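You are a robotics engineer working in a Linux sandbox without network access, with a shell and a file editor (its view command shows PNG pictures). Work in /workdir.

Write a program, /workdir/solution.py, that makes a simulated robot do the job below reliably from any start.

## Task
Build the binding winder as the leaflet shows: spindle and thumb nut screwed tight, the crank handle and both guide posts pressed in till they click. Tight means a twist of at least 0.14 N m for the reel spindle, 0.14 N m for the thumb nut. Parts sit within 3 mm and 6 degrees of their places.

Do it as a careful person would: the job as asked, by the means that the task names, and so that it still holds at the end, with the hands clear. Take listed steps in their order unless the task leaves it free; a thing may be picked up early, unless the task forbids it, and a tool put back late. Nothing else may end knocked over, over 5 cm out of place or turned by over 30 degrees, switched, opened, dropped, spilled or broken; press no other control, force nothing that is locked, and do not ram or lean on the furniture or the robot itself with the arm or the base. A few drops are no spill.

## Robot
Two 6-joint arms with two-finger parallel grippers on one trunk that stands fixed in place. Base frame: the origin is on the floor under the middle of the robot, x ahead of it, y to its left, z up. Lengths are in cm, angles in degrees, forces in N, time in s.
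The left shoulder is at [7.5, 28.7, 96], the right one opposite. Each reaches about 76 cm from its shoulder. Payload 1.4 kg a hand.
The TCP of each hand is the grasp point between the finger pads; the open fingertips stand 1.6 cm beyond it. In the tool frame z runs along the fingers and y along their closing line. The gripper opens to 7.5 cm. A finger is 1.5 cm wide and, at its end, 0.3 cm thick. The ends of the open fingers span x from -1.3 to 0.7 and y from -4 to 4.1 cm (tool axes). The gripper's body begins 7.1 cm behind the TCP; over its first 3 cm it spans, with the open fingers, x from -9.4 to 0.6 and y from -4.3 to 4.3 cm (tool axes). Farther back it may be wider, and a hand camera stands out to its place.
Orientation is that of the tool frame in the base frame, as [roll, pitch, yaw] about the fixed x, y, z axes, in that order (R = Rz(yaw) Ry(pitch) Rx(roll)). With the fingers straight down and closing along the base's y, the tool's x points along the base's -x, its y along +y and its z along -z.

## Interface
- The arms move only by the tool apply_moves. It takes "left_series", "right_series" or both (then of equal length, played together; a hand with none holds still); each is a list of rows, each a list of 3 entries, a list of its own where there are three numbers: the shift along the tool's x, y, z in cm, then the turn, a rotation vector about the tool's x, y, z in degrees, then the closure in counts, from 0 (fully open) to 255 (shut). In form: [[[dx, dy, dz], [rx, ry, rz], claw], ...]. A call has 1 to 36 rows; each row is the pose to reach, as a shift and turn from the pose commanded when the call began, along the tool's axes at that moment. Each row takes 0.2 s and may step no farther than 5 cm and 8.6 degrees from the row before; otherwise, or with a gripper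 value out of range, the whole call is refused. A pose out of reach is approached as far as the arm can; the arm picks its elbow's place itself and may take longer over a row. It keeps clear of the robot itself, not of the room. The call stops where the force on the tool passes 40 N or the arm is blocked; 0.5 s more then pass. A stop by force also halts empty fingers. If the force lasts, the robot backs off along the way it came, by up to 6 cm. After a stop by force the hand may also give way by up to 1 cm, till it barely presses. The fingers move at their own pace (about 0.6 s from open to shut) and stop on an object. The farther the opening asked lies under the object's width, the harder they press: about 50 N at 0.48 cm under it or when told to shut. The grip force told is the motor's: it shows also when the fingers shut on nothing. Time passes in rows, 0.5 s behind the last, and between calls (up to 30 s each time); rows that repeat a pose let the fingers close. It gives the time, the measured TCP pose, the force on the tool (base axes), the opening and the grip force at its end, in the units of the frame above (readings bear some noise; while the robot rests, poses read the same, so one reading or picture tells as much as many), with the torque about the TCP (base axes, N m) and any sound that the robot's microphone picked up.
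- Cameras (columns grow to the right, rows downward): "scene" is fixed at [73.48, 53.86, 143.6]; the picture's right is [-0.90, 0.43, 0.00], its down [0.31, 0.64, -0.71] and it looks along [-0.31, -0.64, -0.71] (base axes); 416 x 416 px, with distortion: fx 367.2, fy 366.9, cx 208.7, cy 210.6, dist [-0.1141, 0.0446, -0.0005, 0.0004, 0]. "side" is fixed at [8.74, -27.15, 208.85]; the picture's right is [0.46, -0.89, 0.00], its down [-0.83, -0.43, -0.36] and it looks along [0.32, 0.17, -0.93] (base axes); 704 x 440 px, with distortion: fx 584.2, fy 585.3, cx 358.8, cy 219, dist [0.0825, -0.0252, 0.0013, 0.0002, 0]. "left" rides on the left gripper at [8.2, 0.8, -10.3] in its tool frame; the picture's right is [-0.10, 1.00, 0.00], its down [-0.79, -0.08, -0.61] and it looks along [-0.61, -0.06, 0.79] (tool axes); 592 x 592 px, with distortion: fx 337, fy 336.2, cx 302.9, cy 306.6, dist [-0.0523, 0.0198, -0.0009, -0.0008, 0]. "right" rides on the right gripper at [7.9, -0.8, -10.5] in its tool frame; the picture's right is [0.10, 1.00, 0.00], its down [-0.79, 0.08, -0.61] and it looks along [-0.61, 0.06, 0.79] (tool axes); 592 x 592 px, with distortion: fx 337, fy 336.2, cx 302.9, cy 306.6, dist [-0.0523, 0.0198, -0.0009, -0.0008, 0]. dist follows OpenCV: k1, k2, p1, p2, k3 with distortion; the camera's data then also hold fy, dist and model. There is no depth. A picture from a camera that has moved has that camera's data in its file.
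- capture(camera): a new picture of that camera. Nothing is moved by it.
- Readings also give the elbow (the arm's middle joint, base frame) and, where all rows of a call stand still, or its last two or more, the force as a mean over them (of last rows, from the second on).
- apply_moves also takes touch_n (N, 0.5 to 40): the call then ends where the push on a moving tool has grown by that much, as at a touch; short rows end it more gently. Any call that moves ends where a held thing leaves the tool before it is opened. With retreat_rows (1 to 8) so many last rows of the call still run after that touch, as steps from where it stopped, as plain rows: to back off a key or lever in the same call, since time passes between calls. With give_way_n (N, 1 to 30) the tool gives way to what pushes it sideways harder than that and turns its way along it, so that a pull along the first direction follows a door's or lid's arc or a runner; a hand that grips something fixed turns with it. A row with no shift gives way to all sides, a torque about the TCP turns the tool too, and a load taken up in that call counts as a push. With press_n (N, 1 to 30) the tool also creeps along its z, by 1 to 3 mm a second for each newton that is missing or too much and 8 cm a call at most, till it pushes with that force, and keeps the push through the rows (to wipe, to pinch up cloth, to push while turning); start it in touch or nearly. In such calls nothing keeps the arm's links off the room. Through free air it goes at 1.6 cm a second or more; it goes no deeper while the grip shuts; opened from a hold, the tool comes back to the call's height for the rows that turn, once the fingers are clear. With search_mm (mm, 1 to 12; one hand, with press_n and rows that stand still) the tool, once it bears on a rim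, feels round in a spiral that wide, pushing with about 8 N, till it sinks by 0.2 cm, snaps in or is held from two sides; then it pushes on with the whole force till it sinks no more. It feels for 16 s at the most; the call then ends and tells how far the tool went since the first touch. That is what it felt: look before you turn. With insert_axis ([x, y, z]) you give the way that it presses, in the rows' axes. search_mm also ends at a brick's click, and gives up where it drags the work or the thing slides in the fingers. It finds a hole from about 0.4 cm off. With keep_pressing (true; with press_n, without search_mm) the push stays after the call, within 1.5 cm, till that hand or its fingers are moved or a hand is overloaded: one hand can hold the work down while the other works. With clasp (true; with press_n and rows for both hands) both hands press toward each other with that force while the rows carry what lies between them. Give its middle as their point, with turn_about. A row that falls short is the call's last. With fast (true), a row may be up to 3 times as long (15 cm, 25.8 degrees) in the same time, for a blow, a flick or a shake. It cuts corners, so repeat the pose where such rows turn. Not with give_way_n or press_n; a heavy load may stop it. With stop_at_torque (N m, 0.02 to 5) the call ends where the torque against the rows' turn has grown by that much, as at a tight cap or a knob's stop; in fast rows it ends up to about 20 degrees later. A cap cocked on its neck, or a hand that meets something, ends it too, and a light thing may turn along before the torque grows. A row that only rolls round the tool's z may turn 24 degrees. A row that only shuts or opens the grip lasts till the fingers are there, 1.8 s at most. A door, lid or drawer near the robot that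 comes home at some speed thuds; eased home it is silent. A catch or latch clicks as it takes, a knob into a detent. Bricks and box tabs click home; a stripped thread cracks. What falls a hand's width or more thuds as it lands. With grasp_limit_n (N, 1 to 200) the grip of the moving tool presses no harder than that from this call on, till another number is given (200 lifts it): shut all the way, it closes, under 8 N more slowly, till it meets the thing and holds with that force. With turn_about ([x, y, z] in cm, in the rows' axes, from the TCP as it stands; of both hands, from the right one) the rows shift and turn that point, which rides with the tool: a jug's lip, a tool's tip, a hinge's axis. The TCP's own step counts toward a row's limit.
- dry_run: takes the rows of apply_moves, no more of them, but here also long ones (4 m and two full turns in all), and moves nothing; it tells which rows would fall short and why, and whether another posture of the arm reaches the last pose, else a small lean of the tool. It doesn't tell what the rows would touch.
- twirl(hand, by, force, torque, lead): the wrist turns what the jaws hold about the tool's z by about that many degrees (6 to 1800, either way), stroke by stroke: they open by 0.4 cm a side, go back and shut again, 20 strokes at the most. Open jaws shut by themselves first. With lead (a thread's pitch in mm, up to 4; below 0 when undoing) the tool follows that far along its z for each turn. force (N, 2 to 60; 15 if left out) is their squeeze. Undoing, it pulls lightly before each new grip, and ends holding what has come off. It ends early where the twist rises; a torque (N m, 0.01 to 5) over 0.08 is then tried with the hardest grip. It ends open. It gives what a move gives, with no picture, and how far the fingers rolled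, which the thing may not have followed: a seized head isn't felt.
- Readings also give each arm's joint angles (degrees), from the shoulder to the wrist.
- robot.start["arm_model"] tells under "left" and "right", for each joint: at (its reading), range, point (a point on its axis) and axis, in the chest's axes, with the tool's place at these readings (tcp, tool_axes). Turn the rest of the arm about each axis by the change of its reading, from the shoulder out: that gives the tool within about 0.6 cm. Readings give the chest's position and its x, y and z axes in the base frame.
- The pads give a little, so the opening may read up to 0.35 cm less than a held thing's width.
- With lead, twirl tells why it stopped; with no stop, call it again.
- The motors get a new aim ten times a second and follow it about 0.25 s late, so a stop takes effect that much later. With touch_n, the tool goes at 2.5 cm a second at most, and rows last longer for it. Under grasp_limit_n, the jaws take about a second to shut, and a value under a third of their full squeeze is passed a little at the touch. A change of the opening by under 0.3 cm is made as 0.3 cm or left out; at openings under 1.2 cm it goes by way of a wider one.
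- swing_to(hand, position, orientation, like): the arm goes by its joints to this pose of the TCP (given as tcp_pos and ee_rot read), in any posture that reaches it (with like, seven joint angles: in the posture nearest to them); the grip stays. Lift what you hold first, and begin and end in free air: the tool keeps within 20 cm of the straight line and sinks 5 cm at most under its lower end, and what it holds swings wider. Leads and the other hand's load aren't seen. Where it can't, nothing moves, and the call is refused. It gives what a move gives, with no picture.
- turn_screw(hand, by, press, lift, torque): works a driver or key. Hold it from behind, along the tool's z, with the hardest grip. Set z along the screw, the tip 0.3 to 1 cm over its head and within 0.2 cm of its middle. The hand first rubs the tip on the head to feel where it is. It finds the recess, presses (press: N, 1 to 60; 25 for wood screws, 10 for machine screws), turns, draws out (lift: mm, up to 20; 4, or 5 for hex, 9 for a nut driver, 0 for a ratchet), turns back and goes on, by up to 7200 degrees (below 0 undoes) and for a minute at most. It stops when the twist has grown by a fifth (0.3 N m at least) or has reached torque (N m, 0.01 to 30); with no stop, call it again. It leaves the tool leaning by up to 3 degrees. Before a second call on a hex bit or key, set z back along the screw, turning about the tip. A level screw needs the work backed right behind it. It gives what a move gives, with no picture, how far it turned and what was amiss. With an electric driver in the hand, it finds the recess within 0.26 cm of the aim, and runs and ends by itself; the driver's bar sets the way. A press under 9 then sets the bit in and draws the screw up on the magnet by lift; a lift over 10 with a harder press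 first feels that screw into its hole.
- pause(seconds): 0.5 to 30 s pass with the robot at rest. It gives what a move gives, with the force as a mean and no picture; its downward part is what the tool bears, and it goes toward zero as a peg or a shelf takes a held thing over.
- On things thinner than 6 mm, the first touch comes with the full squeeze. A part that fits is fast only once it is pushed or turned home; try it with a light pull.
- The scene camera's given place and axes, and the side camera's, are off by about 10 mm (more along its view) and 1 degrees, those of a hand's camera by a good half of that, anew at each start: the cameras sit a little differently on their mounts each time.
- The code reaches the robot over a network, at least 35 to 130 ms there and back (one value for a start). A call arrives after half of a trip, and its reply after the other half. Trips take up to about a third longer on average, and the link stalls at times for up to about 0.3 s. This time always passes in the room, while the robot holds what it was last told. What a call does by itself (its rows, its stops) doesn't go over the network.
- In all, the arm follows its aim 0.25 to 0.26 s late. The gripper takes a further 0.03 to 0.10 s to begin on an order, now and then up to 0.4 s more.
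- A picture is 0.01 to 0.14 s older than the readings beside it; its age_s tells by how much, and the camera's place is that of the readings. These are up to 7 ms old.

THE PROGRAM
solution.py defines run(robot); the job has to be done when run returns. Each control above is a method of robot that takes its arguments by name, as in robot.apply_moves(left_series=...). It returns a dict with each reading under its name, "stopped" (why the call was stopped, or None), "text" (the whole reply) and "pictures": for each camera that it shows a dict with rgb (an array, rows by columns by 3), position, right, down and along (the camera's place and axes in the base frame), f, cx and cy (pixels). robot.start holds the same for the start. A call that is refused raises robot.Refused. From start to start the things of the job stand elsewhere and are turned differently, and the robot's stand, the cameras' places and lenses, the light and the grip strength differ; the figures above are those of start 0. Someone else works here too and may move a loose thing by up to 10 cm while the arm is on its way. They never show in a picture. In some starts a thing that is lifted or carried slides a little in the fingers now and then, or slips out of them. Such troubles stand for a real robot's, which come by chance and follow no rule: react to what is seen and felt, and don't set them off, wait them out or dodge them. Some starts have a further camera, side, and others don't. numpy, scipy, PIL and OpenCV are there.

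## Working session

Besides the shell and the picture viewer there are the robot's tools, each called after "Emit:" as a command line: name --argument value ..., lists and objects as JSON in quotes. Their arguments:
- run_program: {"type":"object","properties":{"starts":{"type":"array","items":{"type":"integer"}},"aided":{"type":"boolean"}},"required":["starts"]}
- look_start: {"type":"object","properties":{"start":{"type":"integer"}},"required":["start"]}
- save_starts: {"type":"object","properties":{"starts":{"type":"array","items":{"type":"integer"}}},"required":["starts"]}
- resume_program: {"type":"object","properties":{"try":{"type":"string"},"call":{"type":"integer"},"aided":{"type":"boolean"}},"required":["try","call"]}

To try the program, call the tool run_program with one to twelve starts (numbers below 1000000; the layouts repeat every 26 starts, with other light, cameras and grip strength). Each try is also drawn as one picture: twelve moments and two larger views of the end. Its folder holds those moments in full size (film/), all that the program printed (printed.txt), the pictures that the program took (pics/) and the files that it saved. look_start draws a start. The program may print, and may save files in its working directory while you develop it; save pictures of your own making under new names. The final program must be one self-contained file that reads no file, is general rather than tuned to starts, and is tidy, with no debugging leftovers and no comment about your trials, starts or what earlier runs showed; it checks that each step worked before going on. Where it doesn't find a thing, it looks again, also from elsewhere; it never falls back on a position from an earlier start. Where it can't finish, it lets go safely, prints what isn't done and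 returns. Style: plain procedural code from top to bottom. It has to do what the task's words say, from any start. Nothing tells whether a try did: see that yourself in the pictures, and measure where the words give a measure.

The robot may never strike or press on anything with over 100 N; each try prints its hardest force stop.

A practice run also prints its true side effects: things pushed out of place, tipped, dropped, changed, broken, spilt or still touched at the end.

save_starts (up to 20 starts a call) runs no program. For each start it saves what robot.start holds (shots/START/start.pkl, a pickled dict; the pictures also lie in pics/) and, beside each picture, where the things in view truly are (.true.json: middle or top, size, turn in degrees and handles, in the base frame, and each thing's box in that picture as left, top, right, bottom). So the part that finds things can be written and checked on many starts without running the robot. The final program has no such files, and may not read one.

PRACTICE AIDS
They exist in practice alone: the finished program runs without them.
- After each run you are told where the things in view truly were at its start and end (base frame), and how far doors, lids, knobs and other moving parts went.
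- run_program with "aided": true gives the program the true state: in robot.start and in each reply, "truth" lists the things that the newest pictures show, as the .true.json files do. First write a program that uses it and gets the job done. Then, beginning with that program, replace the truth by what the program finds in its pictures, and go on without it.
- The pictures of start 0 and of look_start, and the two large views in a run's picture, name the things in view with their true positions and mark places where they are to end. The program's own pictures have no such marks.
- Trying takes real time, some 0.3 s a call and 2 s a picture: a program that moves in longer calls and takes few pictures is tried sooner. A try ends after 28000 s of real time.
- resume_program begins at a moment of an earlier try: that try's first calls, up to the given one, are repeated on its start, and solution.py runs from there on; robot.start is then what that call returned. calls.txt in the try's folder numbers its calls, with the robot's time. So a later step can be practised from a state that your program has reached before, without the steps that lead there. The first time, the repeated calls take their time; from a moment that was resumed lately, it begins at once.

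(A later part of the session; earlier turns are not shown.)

Emit:
run_program --starts '[204,206,207,208,209,210,211,212,213,214,215,216]' --aided false

```text
start 204: the program ran to its end; ended at 1616 s after 591 calls; force stops 0; side effects: none; picture: runs/057_start204/film.png
truly, at the start (base frame, cm): spacer ring middle [36.2, -10.4, 74.7], turned 131.0 degrees; teal reel flange middle [64.2, 19.5, 75.1], turned -90.0 degrees; pink binding roll middle [41.1, 9.1, 77.2], turned 15.0 degrees; cream reel flange middle [56.2, -33.5, 75.5], turned -90.0 degrees; reel spindle middle [43.0, -16.2, 75.5], turned -116.0 degrees; thumb nut middle [69.4, -27.3, 75.0], turned -25.0 degrees; crank handle middle [52.0, -24.0, 75.1], turned -100.0 degrees; guide post middle [43.2, -22.3, 80.3], turned -90.0 degrees; guide post middle [43.2, -26.5, 80.3], turned -90.0 degrees; post block middle [43.2, -26.5, 75.2], turned -90.0 degrees; blue class mat middle [53.2, -3.0, 74.1], turned -90.0 degrees; winder base middle [56.7, -3.0, 76.3], turned -90.0 degrees
truly, at the end (base frame, cm): spacer ring middle [56.7, -7.9, 79.5], turned 151.0 degrees; teal reel flange middle [56.7, -7.8, 80.7], turned -120.0 degrees; pink binding roll middle [56.7, -7.8, 83.2], turned -17.0 degrees; cream reel flange middle [56.7, -7.9, 86.5], turned -88.0 degrees; reel spindle middle [56.7, -7.9, 83.1], turned 112.0 degrees; thumb nut middle [56.7, -7.9, 88.6], turned -9.0 degrees; crank handle middle [56.8, -12.4, 88.5], turned -173.0 degrees; guide post middle [59.2, 2.6, 81.4], turned -60.0 degrees; guide post middle [54.2, 6.6, 81.4], turned -60.0 degrees; post block middle [43.3, -26.4, 75.2], turned -91.0 degrees
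The winder is built.

start 206: the program ran to its end; ended at 1700 s after 622 calls; force stops 0; side effects: none; picture: runs/057_start206/film.png
truly, at the start (base frame, cm): spacer ring middle [41.6, 27.1, 74.7], turned 90.0 degrees; teal reel flange middle [68.8, 38.5, 75.1], turned 45.0 degrees; pink binding roll middle [50.6, 36.7, 77.2], turned 47.0 degrees; cream reel flange middle [61.2, -23.5, 75.5], turned -90.0 degrees; reel spindle middle [44.1, 8.1, 75.5], turned 132.0 degrees; thumb nut middle [42.7, -1.6, 75.0], turned -2.0 degrees; crank handle middle [68.6, -8.3, 75.1], turned 85.0 degrees; guide post middle [48.2, -12.3, 80.3], turned -90.0 degrees; guide post middle [48.2, -16.5, 80.3], turned -90.0 degrees; blue class mat middle [58.2, 7.0, 74.1], turned -90.0 degrees; winder base middle [61.7, 7.0, 76.3], turned -90.0 degrees; post block middle [48.2, -16.5, 75.2], turned -90.0 degrees
truly, at the end (base frame, cm): spacer ring middle [60.2, 2.3, 79.5], turned 81.0 degrees; teal reel flange middle [60.1, 2.3, 80.7], turned -14.0 degrees; pink binding roll middle [60.1, 2.3, 83.2], turned 9.0 degrees; cream reel flange middle [60.1, 2.3, 86.5], turned -98.0 degrees; reel spindle middle [60.1, 2.3, 83.1], turned 121.0 degrees; thumb nut middle [60.1, 2.3, 88.6], turned 21.0 degrees; crank handle middle [59.5, -2.2, 88.5], turned 152.0 degrees; guide post middle [59.6, 17.0, 81.4], turned -56.0 degrees; guide post middle [64.0, 12.4, 81.4], turned -88.0 degrees
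The winder is built.

start 207: the program ran to its end; ended at 1779 s after 639 calls; force stops 0; side effects: none; picture: runs/057_start207/film.png
truly, at the start (base frame, cm): spacer ring middle [53.0, 29.7, 74.7], turned -106.0 degrees; teal reel flange middle [64.2, 29.5, 75.1], turned -90.0 degrees; pink binding roll middle [44.7, 13.3, 77.2], turned 5.0 degrees; cream reel flange middle [54.3, -25.8, 75.5], turned 176.0 degrees; reel spindle middle [68.0, -16.3, 75.4], turned -45.0 degrees; thumb nut middle [42.8, 7.0, 75.0], turned -63.0 degrees; crank handle middle [42.6, -33.7, 74.9], turned -174.0 degrees; guide post middle [43.2, -12.3, 80.3], turned -90.0 degrees; guide post middle [43.2, -16.5, 80.3], turned -90.0 degrees; blue class mat middle [53.2, 7.0, 74.1], turned -90.0 degrees; winder base middle [56.7, 7.0, 76.3], turned -90.0 degrees; post block middle [43.2, -16.5, 75.2], turned -90.0 degrees
truly, at the end (base frame, cm): spacer ring middle [55.1, 2.3, 79.5], turned -127.0 degrees; teal reel flange middle [55.1, 2.4, 80.7], turned -131.0 degrees; pink binding roll middle [55.1, 2.3, 83.2], turned -26.0 degrees; cream reel flange middle [55.0, 2.3, 86.5], turned -96.0 degrees; reel spindle middle [55.1, 2.3, 83.1], turned -177.0 degrees; thumb nut middle [55.1, 2.3, 88.6], turned -62.0 degrees; crank handle middle [54.6, -2.2, 88.5], turned 118.0 degrees; guide post middle [54.1, 17.0, 81.4], turned -56.0 degrees; guide post middle [58.7, 12.5, 81.4], turned -33.0 degrees
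Recovering: the cream is no longer where it was
The winder is built.

start 208: the program ran to its end; ended at 1666 s after 606 calls; force stops 0; side effects: none; picture: runs/057_start208/film.png
truly, at the start (base frame, cm): spacer ring middle [41.7, 9.8, 74.7], turned 157.0 degrees; teal reel flange middle [59.2, 19.8, 75.1], turned 157.0 degrees; pink binding roll middle [38.8, -3.5, 77.2], turned -11.0 degrees; cream reel flange middle [56.2, -33.5, 75.5], turned -90.0 degrees; reel spindle middle [68.9, -13.8, 75.5], turned 94.0 degrees; thumb nut middle [48.7, -21.5, 75.0], turned -66.0 degrees; crank handle middle [58.6, -24.5, 75.1], turned -58.0 degrees; guide post middle [43.2, -22.3, 80.3], turned -90.0 degrees; guide post middle [43.2, -26.5, 80.3], turned -90.0 degrees; blue class mat middle [53.2, -3.0, 74.1], turned -90.0 degrees; winder base middle [56.7, -3.0, 76.3], turned -90.0 degrees; post block middle [43.2, -26.5, 75.2], turned -90.0 degrees
truly, at the end (base frame, cm): spacer ring middle [56.5, -7.5, 79.5], turned 144.0 degrees; teal reel flange middle [56.5, -7.5, 80.7], turned 124.0 degrees; pink binding roll middle [56.5, -7.5, 83.2], turned -24.0 degrees; cream reel flange middle [56.5, -7.5, 86.5], turned -92.0 degrees; reel spindle middle [56.5, -7.5, 83.1], turned 144.0 degrees; thumb nut middle [56.5, -7.5, 88.6], turned 139.0 degrees; crank handle middle [56.4, -12.0, 88.5], turned -101.0 degrees; guide post middle [59.1, 2.9, 81.4], turned -71.0 degrees; guide post middle [54.2, 7.0, 81.4], turned -61.0 degrees; post block middle [43.4, -26.5, 75.2], turned -91.0 degrees
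The winder is built.

start 209: the program ran to its end; ended at 1606 s after 605 calls; force stops 0; side effects: none; picture: runs/057_start209/film.png
truly, at the start (base frame, cm): spacer ring middle [34.4, 23.0, 74.7], turned 103.0 degrees; teal reel flange middle [58.9, 27.2, 75.1], turned -105.0 degrees; pink binding roll middle [34.3, 13.1, 77.2], turned -12.0 degrees; cream reel flange middle [47.9, -29.4, 75.5], turned -174.0 degrees; reel spindle middle [65.9, 1.6, 75.3], turned 22.0 degrees; thumb nut middle [55.9, -14.6, 75.0], turned -11.0 degrees; crank handle middle [30.9, -32.1, 75.1], turned -88.0 degrees; guide post middle [38.2, -17.3, 80.3], turned -90.0 degrees; guide post middle [38.2, -21.5, 80.3], turned -90.0 degrees; post block middle [38.2, -21.5, 75.2], turned -90.0 degrees; blue class mat middle [48.2, 2.0, 74.1], turned -90.0 degrees; winder base middle [51.7, 2.0, 76.3], turned -90.0 degrees
truly, at the end (base frame, cm): spacer ring middle [51.6, -2.6, 79.5], turned 135.0 degrees; teal reel flange middle [51.6, -2.5, 80.7], turned -146.0 degrees; pink binding roll middle [51.6, -2.6, 83.2], turned -43.0 degrees; cream reel flange middle [51.5, -2.6, 86.5], turned -91.0 degrees; reel spindle middle [51.6, -2.6, 83.1], turned -10.0 degrees; thumb nut middle [51.6, -2.6, 88.6], turned -2.0 degrees; crank handle middle [51.5, -7.1, 88.5], turned -143.0 degrees; guide post middle [49.2, 12.0, 81.4], turned -60.0 degrees; guide post middle [54.2, 7.9, 81.4], turned -40.0 degrees; post block middle [38.3, -21.5, 75.2], turned -91.0 degrees
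The winder is built.

start 210: the program ran to its end; ended at 1760 s after 625 calls; force stops 0; side effects: none; picture: runs/057_start210/film.png
truly, at the start (base frame, cm): spacer ring middle [43.2, 27.2, 74.7], turned -109.0 degrees; teal reel flange middle [60.7, 32.2, 75.1], turned 62.0 degrees; pink binding roll middle [44.5, 4.2, 77.2], turned 160.0 degrees; cream reel flange middle [63.8, -23.9, 75.5], turned -110.0 degrees; reel spindle middle [42.0, -18.5, 75.5], turned -65.0 degrees; thumb nut middle [72.0, -10.6, 75.0], turned -109.0 degrees; crank handle middle [47.8, -25.8, 75.1], turned 162.0 degrees; guide post middle [48.2, -12.3, 80.3], turned -90.0 degrees; guide post middle [48.2, -16.5, 80.3], turned -90.0 degrees; post block middle [48.2, -16.5, 75.2], turned -90.0 degrees; blue class mat middle [58.2, 7.0, 74.1], turned -90.0 degrees; winder base middle [61.7, 7.0, 76.3], turned -90.0 degrees
truly, at the end (base frame, cm): spacer ring middle [61.6, 2.6, 79.5], turned -135.0 degrees; teal reel flange middle [61.6, 2.6, 80.7], turned 49.0 degrees; pink binding roll middle [61.6, 2.6, 83.2], turned 172.0 degrees; cream reel flange middle [61.6, 2.6, 86.5], turned -91.0 degrees; reel spindle middle [61.5, 2.6, 83.1], turned -155.0 degrees; thumb nut middle [61.5, 2.6, 88.6], turned -93.0 degrees; crank handle middle [61.4, -1.9, 88.5], turned 170.0 degrees; guide post middle [59.2, 17.1, 81.4], turned -62.0 degrees; guide post middle [64.1, 13.0, 81.4], turned -81.0 degrees
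Recovering: the spindle slipped out of the fingers
The winder is built.

start 211: the program ran to its end; ended at 1691 s after 600 calls; force stops 0; side effects: none; picture: runs/057_start211/film.png
truly, at the start (base frame, cm): spacer ring middle [35.5, 32.1, 74.7], turned 69.0 degrees; teal reel flange middle [56.4, 33.4, 75.1], turned -95.0 degrees; pink binding roll middle [44.4, 6.1, 77.2], turned 74.0 degrees; cream reel flange middle [56.2, -23.5, 75.5], turned -90.0 degrees; reel spindle middle [68.0, -5.4, 75.5], turned -21.0 degrees; thumb nut middle [37.8, -27.3, 75.0], turned -121.0 degrees; crank handle middle [33.3, -11.8, 74.8], turned -140.0 degrees; guide post middle [43.2, -12.3, 80.3], turned -90.0 degrees; guide post middle [43.2, -16.5, 80.3], turned -90.0 degrees; blue class mat middle [53.2, 7.0, 74.1], turned -90.0 degrees; winder base middle [56.7, 7.0, 76.3], turned -90.0 degrees; post block middle [43.2, -16.5, 75.2], turned -90.0 degrees
truly, at the end (base frame, cm): spacer ring middle [56.6, 2.5, 79.5], turned -20.0 degrees; teal reel flange middle [56.5, 2.5, 80.7], turned -142.0 degrees; pink binding roll middle [56.6, 2.6, 83.2], turned 68.0 degrees; cream reel flange middle [56.6, 2.5, 86.5], turned -92.0 degrees; reel spindle middle [56.5, 2.5, 83.1], turned 166.0 degrees; thumb nut middle [56.5, 2.5, 88.6], turned -132.0 degrees; crank handle middle [56.4, -2.0, 88.5], turned -100.0 degrees; guide post middle [59.1, 13.0, 81.4], turned -60.0 degrees; guide post middle [54.2, 17.0, 81.4], turned -50.0 degrees
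Recovering: out of reach
The winder is built.

start 212: the program ran to its end; ended at 1490 s after 542 calls; force stops 0; side effects: none; picture: runs/057_start212/film.png
truly, at the start (base frame, cm): spacer ring middle [26.0, -0.4, 74.7], turned -116.0 degrees; teal reel flange middle [56.9, 28.6, 75.1], turned 18.0 degrees; pink binding roll middle [34.6, 25.5, 77.2], turned 101.0 degrees; cream reel flange middle [44.5, -34.2, 75.5], turned 178.0 degrees; reel spindle middle [39.8, -22.8, 75.5], turned -42.0 degrees; thumb nut middle [31.9, 3.3, 75.0], turned -172.0 degrees; crank handle middle [34.8, -3.5, 75.1], turned -147.0 degrees; guide post middle [33.2, -22.3, 80.3], turned -90.0 degrees; guide post middle [33.2, -26.5, 80.3], turned -90.0 degrees; post block middle [33.2, -26.5, 75.2], turned -90.0 degrees; blue class mat middle [43.2, -3.0, 74.1], turned -90.0 degrees; winder base middle [46.7, -3.0, 76.3], turned -90.0 degrees
truly, at the end (base frame, cm): spacer ring middle [46.7, -7.5, 79.5], turned -68.0 degrees; teal reel flange middle [46.7, -7.4, 80.7], turned -25.0 degrees; pink binding roll middle [46.7, -7.4, 83.2], turned 100.0 degrees; cream reel flange middle [46.6, -7.5, 86.5], turned -90.0 degrees; reel spindle middle [46.7, -7.5, 83.1], turned -105.0 degrees; thumb nut middle [46.7, -7.5, 88.6], turned 176.0 degrees; crank handle middle [46.6, -12.0, 88.5], turned -169.0 degrees; guide post middle [49.2, 3.0, 81.4], turned -60.0 degrees; guide post middle [44.2, 7.0, 81.4], turned -51.0 degrees; post block middle [33.5, -26.5, 75.2], turned -91.0 degrees
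The winder is built.

start 213: the program ran to its end; ended at 1648 s after 589 calls; force stops 0; side effects: none; picture: runs/057_start213/film.png
truly, at the start (base frame, cm): spacer ring middle [29.3, 3.8, 74.7], turned 177.0 degrees; teal reel flange middle [52.9, 28.3, 75.1], turned -131.0 degrees; pink binding roll middle [32.2, 24.0, 77.2], turned -44.0 degrees; cream reel flange middle [44.0, -33.6, 75.5], turned 162.0 degrees; reel spindle middle [56.9, -26.0, 75.5], turned -58.0 degrees; thumb nut middle [25.0, -19.1, 75.0], turned -108.0 degrees; crank handle middle [58.2, -19.5, 75.1], turned -49.0 degrees; guide post middle [33.2, -22.3, 80.3], turned -90.0 degrees; guide post middle [33.2, -26.5, 80.3], turned -90.0 degrees; blue class mat middle [43.2, -3.0, 74.1], turned -90.0 degrees; winder base middle [46.7, -3.0, 76.3], turned -90.0 degrees; post block middle [33.2, -26.5, 75.2], turned -90.0 degrees
truly, at the end (base frame, cm): spacer ring middle [46.4, -7.4, 79.5], turned 113.0 degrees; teal reel flange middle [46.5, -7.4, 80.7], turned -177.0 degrees; pink binding roll middle [46.5, -7.4, 83.2], turned -77.0 degrees; cream reel flange middle [46.4, -7.5, 86.5], turned -91.0 degrees; reel spindle middle [46.4, -7.5, 83.1], turned -167.0 degrees; thumb nut middle [46.4, -7.5, 88.6], turned -57.0 degrees; crank handle middle [46.4, -12.0, 88.5], turned -126.0 degrees; guide post middle [49.1, 3.0, 81.4], turned -61.0 degrees; guide post middle [44.2, 7.0, 81.4], turned -61.0 degrees; post block middle [33.4, -26.5, 75.2], turned -91.0 degrees
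The winder is built.

start 214: the program ran to its end; ended at 1856 s after 659 calls; force stops 0; side effects: none; picture: runs/057_start214/film.png
truly, at the start (base frame, cm): spacer ring middle [31.8, 0.8, 74.7], turned 173.0 degrees; teal reel flange middle [55.7, 29.3, 75.1], turned 81.0 degrees; pink binding roll middle [33.0, 15.2, 77.2], turned 54.0 degrees; cream reel flange middle [49.9, -26.6, 75.5], turned 94.0 degrees; reel spindle middle [61.8, -18.1, 75.5], turned 43.0 degrees; thumb nut middle [63.1, 2.0, 75.0], turned -118.0 degrees; crank handle middle [34.5, -21.5, 75.7], turned -153.0 degrees; guide post middle [38.2, -12.3, 80.3], turned -90.0 degrees; guide post middle [38.2, -16.5, 80.3], turned -90.0 degrees; post block middle [38.2, -16.5, 75.2], turned -90.0 degrees; blue class mat middle [48.2, 7.0, 74.1], turned -90.0 degrees; winder base middle [51.7, 7.0, 76.3], turned -90.0 degrees
truly, at the end (base frame, cm): spacer ring middle [51.4, 2.5, 79.5], turned 152.0 degrees; teal reel flange middle [51.4, 2.5, 80.7], turned 43.0 degrees; pink binding roll middle [51.4, 2.5, 83.2], turned 38.0 degrees; cream reel flange middle [51.4, 2.5, 86.5], turned -90.0 degrees; reel spindle middle [51.4, 2.5, 83.1], turned -66.0 degrees; thumb nut middle [51.4, 2.5, 88.6], turned -110.0 degrees; crank handle middle [51.4, -2.0, 88.5], turned -89.0 degrees; guide post middle [49.2, 17.0, 81.4], turned -61.0 degrees; guide post middle [54.1, 12.9, 81.4], turned -41.0 degrees; post block middle [38.2, -16.5, 75.2], turned -90.0 degrees
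The winder is built.

start 215: the program ran to its end; ended at 1727 s after 645 calls; force stops 0; side effects: none; picture: runs/057_start215/film.png
truly, at the start (base frame, cm): spacer ring middle [42.3, 19.4, 74.7], turned -127.0 degrees; teal reel flange middle [59.5, 30.3, 75.1], turned -151.0 degrees; pink binding roll middle [43.4, 35.8, 77.2], turned 53.0 degrees; cream reel flange middle [54.7, -22.5, 75.5], turned -109.0 degrees; reel spindle middle [43.9, 0.6, 75.5], turned 169.0 degrees; thumb nut middle [60.2, -11.0, 75.0], turned 24.0 degrees; crank handle middle [36.3, -27.1, 75.1], turned 165.0 degrees; guide post middle [43.2, -12.3, 80.3], turned -90.0 degrees; guide post middle [43.2, -16.5, 80.3], turned -90.0 degrees; blue class mat middle [53.2, 7.0, 74.1], turned -90.0 degrees; winder base middle [56.7, 7.0, 76.3], turned -90.0 degrees; post block middle [43.2, -16.5, 75.2], turned -90.0 degrees
truly, at the end (base frame, cm): spacer ring middle [55.1, 2.3, 79.5], turned -156.0 degrees; teal reel flange middle [55.1, 2.3, 80.7], turned 171.0 degrees; pink binding roll middle [55.1, 2.4, 83.2], turned 15.0 degrees; cream reel flange middle [55.1, 2.3, 86.5], turned -96.0 degrees; thumb nut middle [55.1, 2.3, 88.6], turned 21.0 degrees; crank handle middle [54.6, -2.2, 88.5], turned -167.0 degrees; guide post middle [54.1, 16.9, 81.4], turned -55.0 degrees; guide post middle [58.7, 12.5, 81.4], turned -35.0 degrees; post block middle [43.4, -16.5, 75.2], turned -92.0 degrees
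The winder is built.

start 216: the program ran to its end; ended at 1732 s after 627 calls; force stops 0; side effects: none; picture: runs/057_start216/film.png
truly, at the start (base frame, cm): spacer ring middle [42.3, -2.1, 74.7], turned -3.0 degrees; teal reel flange middle [63.9, 23.5, 75.1], turned 19.0 degrees; pink binding roll middle [42.8, 12.1, 77.2], turned 139.0 degrees; cream reel flange middle [60.1, -31.9, 75.5], turned 95.0 degrees; reel spindle middle [51.4, -17.3, 75.5], turned 17.0 degrees; thumb nut middle [66.7, -7.5, 75.0], turned 93.0 degrees; crank handle middle [48.7, -26.0, 75.1], turned 153.0 degrees; guide post middle [43.2, -17.3, 80.3], turned -90.0 degrees; guide post middle [43.2, -21.5, 80.3], turned -90.0 degrees; post block middle [43.2, -21.5, 75.2], turned -90.0 degrees; blue class mat middle [53.2, 2.0, 74.1], turned -90.0 degrees; winder base middle [56.7, 2.0, 76.3], turned -90.0 degrees
truly, at the end (base frame, cm): spacer ring middle [56.6, -2.6, 79.5], turned -19.0 degrees; teal reel flange middle [56.6, -2.6, 80.7], turned -4.0 degrees; pink binding roll middle [56.6, -2.6, 83.2], turned 116.0 degrees; cream reel flange middle [56.5, -2.7, 86.5], turned -92.0 degrees; reel spindle middle [56.6, -2.6, 83.1], turned -128.0 degrees; thumb nut middle [56.6, -2.6, 88.6], turned 127.0 degrees; crank handle middle [56.3, -7.2, 88.5], turned -142.0 degrees; guide post middle [54.2, 11.9, 81.4], turned -60.0 degrees; guide post middle [59.2, 7.9, 81.4], turned -71.0 degrees; post block middle [43.2, -21.5, 75.2], turned -90.0 degrees
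The winder is built.
```

```bash
cd /workdir; cmp solution.py runs/057_start216/solution.py && echo same; python3 - <<'E'
import numpy as np
# spindle xy, crank xy, cream yaw, post xy, post xy, base start xy
D={204:((56.7,-7.9),(56.8,-12.4),-88,(59.2,2.6),(54.2,6.6),(56.7,-3)),
206:((60.1,2.3),(59.5,-2.2),-98,(64.0,12.4),(59.6,17.0),(61.7,7)),
207:((55.1,2.3),(54.6,-2.2),-96,(58.7,12.5),(54.1,17.0),(56.7,7)),
208:((56.5,-7.5),(56.4,-12.0),-92,(59.1,2.9),(54.2,7.0),(56.7,-3)),
209:((51.6,-2.6),(51.5,-7.1),-91,(54.2,7.9),(49.2,12.0),(51.7,2)),
210:((61.5,2.6),(61.4,-1.9),-91,(64.1,13.0),(59.2,17.1),(61.7,7)),
211:((56.5,2.5),(56.4,-2.0),-92,(59.1,13.0),(54.2,17.0),(56.7,7)),
212:((46.7,-7.5),(46.6,-12.0),-90,(49.2,3.0),(44.2,7.0),(46.7,-3)),
213:((46.4,-7.5),(46.4,-12.0),-91,(49.1,3.0),(44.2,7.0),(46.7,-3)),
214:((51.4,2.5),(51.4,-2.0),-90,(54.1,12.9),(49.2,17.0),(51.7,7)),
215:((55.1,2.3),(54.6,-2.2),-96,(58.7,12.5),(54.1,16.9),(56.7,7)),
216:((56.6,-2.6),(56.3,-7.2),-92,(59.2,7.9),(54.2,11.9),(56.7,2))}
L=np.array([4.5,-6+2.5j,-10-2.5j])
for k,(s,c,y,p,q,b) in D.items():
    P=np.array([complex(*x) for x in (s,p,q)]); r=((P-P.mean())*np.conj(L-L.mean())).sum(); r/=abs(r); o=P.mean()-r*L.mean()
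    a=np.degrees(np.angle(r))
    print(k,'base moved %.1f cm %.1f deg; worst of spindle/posts %.1f mm; crank %.1f mm; reel turn %.1f'%(abs(o-complex(*b)),a+90,10*abs(o+r*L-P).max(),10*abs(o+9*r-complex(*c)),y-a))
E
python3 - <<'E'
import cv2,numpy as np,glob
ims=[]
for d in sorted(glob.glob('/workdir/runs/057_*')):
    i=cv2.imread(d+'/film.png')[600:1000,120:520].copy(); cv2.putText(i,d[-3:],(5,25),0,.8,(0,0,255),2); ims.append(i)
cv2.imwrite('/workdir/v/a.png',np.vstack([np.hstack(ims[k:k+4]) for k in (0,4,8)]))
E
```

```text
same
204 base moved 0.4 cm 0.0 deg; worst of spindle/posts 0.0 mm; crank 1.0 mm; reel turn 2.0
206 base moved 1.0 cm -7.8 deg; worst of spindle/posts 0.3 mm; crank 0.5 mm; reel turn -0.2
207 base moved 1.1 cm -5.9 deg; worst of spindle/posts 0.2 mm; crank 0.6 mm; reel turn -0.1
208 base moved 0.2 cm -0.8 deg; worst of spindle/posts 0.4 mm; crank 0.4 mm; reel turn -1.2
209 base moved 0.1 cm -0.5 deg; worst of spindle/posts 0.5 mm; crank 0.7 mm; reel turn -0.5
210 base moved 0.2 cm -0.8 deg; worst of spindle/posts 0.4 mm; crank 0.4 mm; reel turn -0.2
211 base moved 0.1 cm -0.7 deg; worst of spindle/posts 0.4 mm; crank 0.5 mm; reel turn -1.3
212 base moved 0.0 cm 0.0 deg; worst of spindle/posts 0.0 mm; crank 1.0 mm; reel turn 0.0
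213 base moved 0.2 cm -1.1 deg; worst of spindle/posts 0.5 mm; crank 0.7 mm; reel turn 0.1
214 base moved 0.2 cm -1.2 deg; worst of spindle/posts 0.3 mm; crank 1.0 mm; reel turn 1.2
215 base moved 1.1 cm -5.8 deg; worst of spindle/posts 0.6 mm; crank 0.6 mm; reel turn -0.2
216 base moved 0.1 cm -0.4 deg; worst of spindle/posts 0.3 mm; crank 3.0 mm; reel turn -1.6
```

View /workdir/v/a.png

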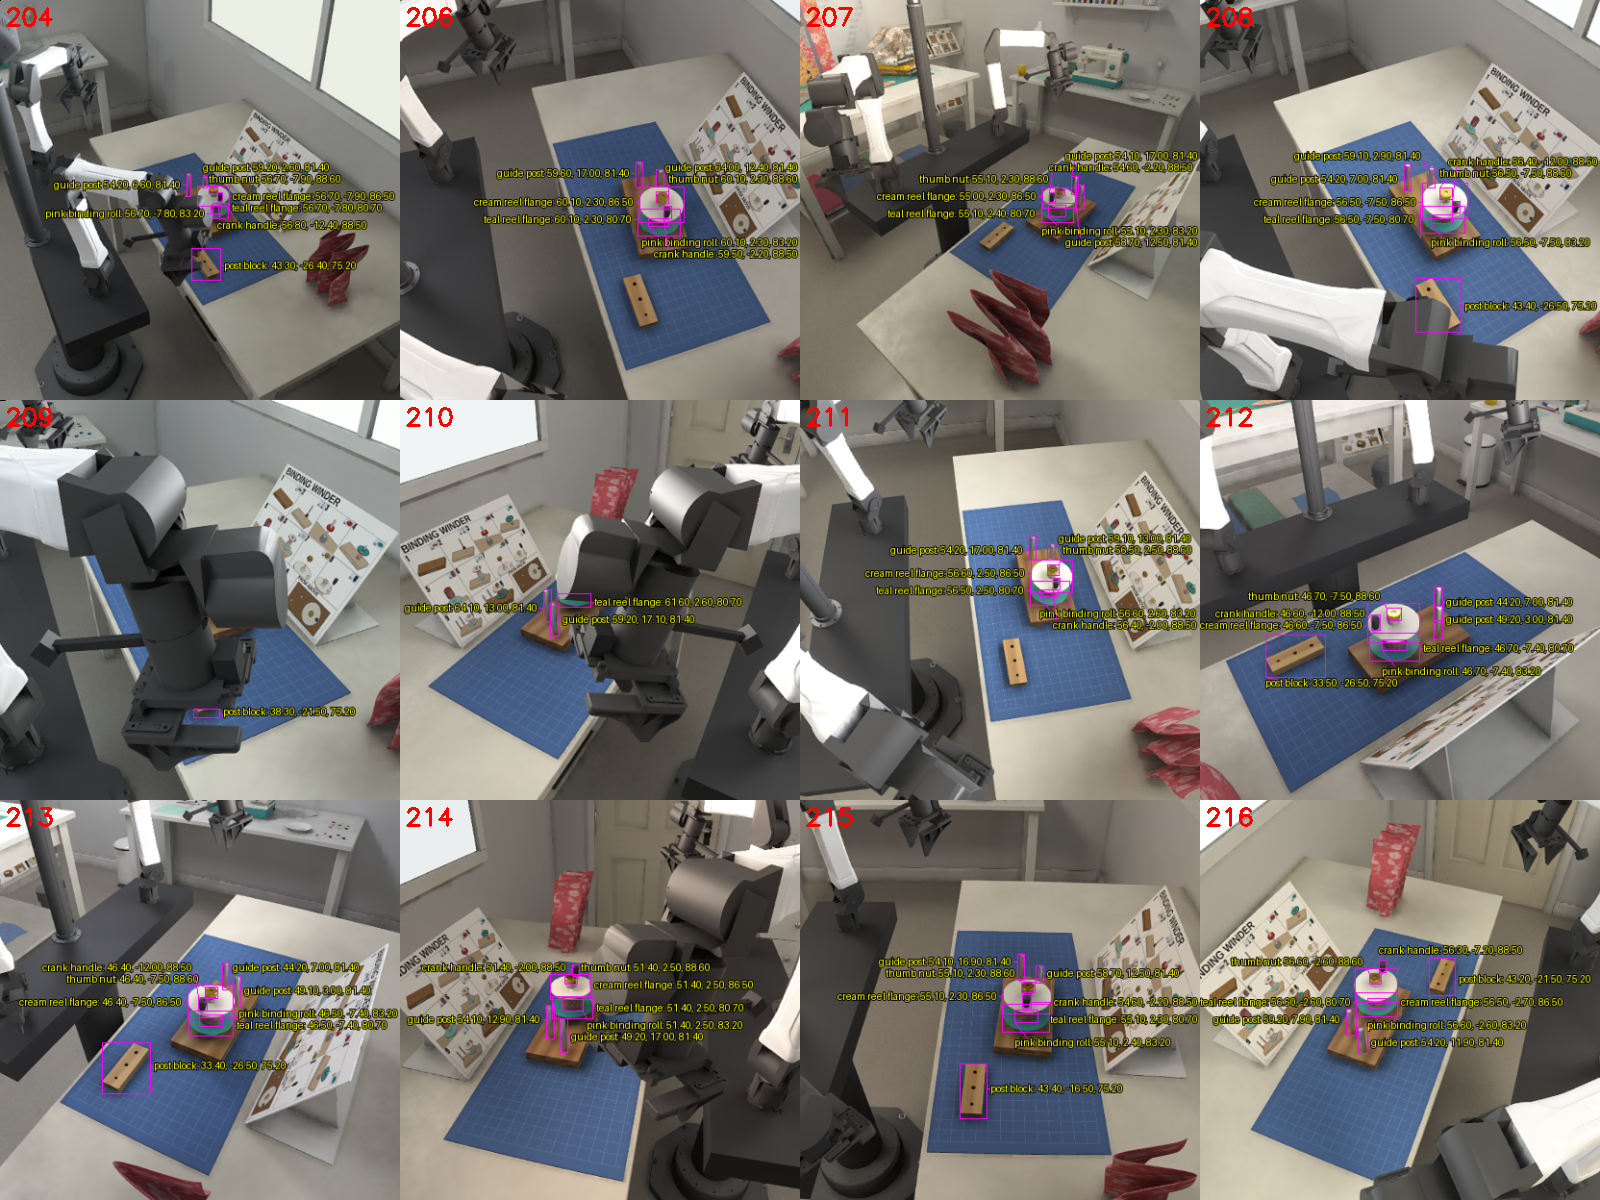

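View /workdir/runs/057_start210/film.png

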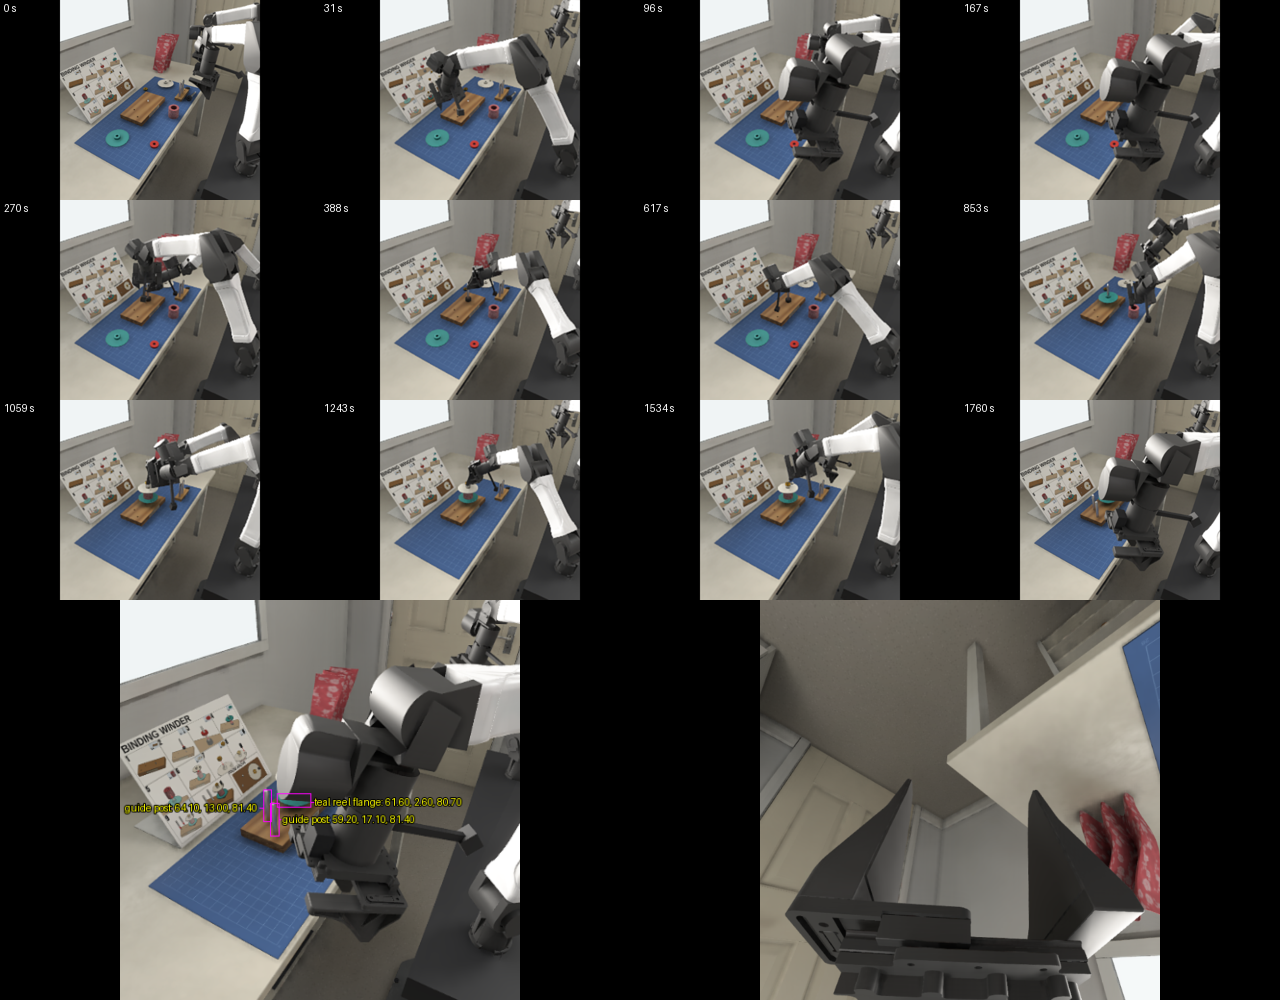

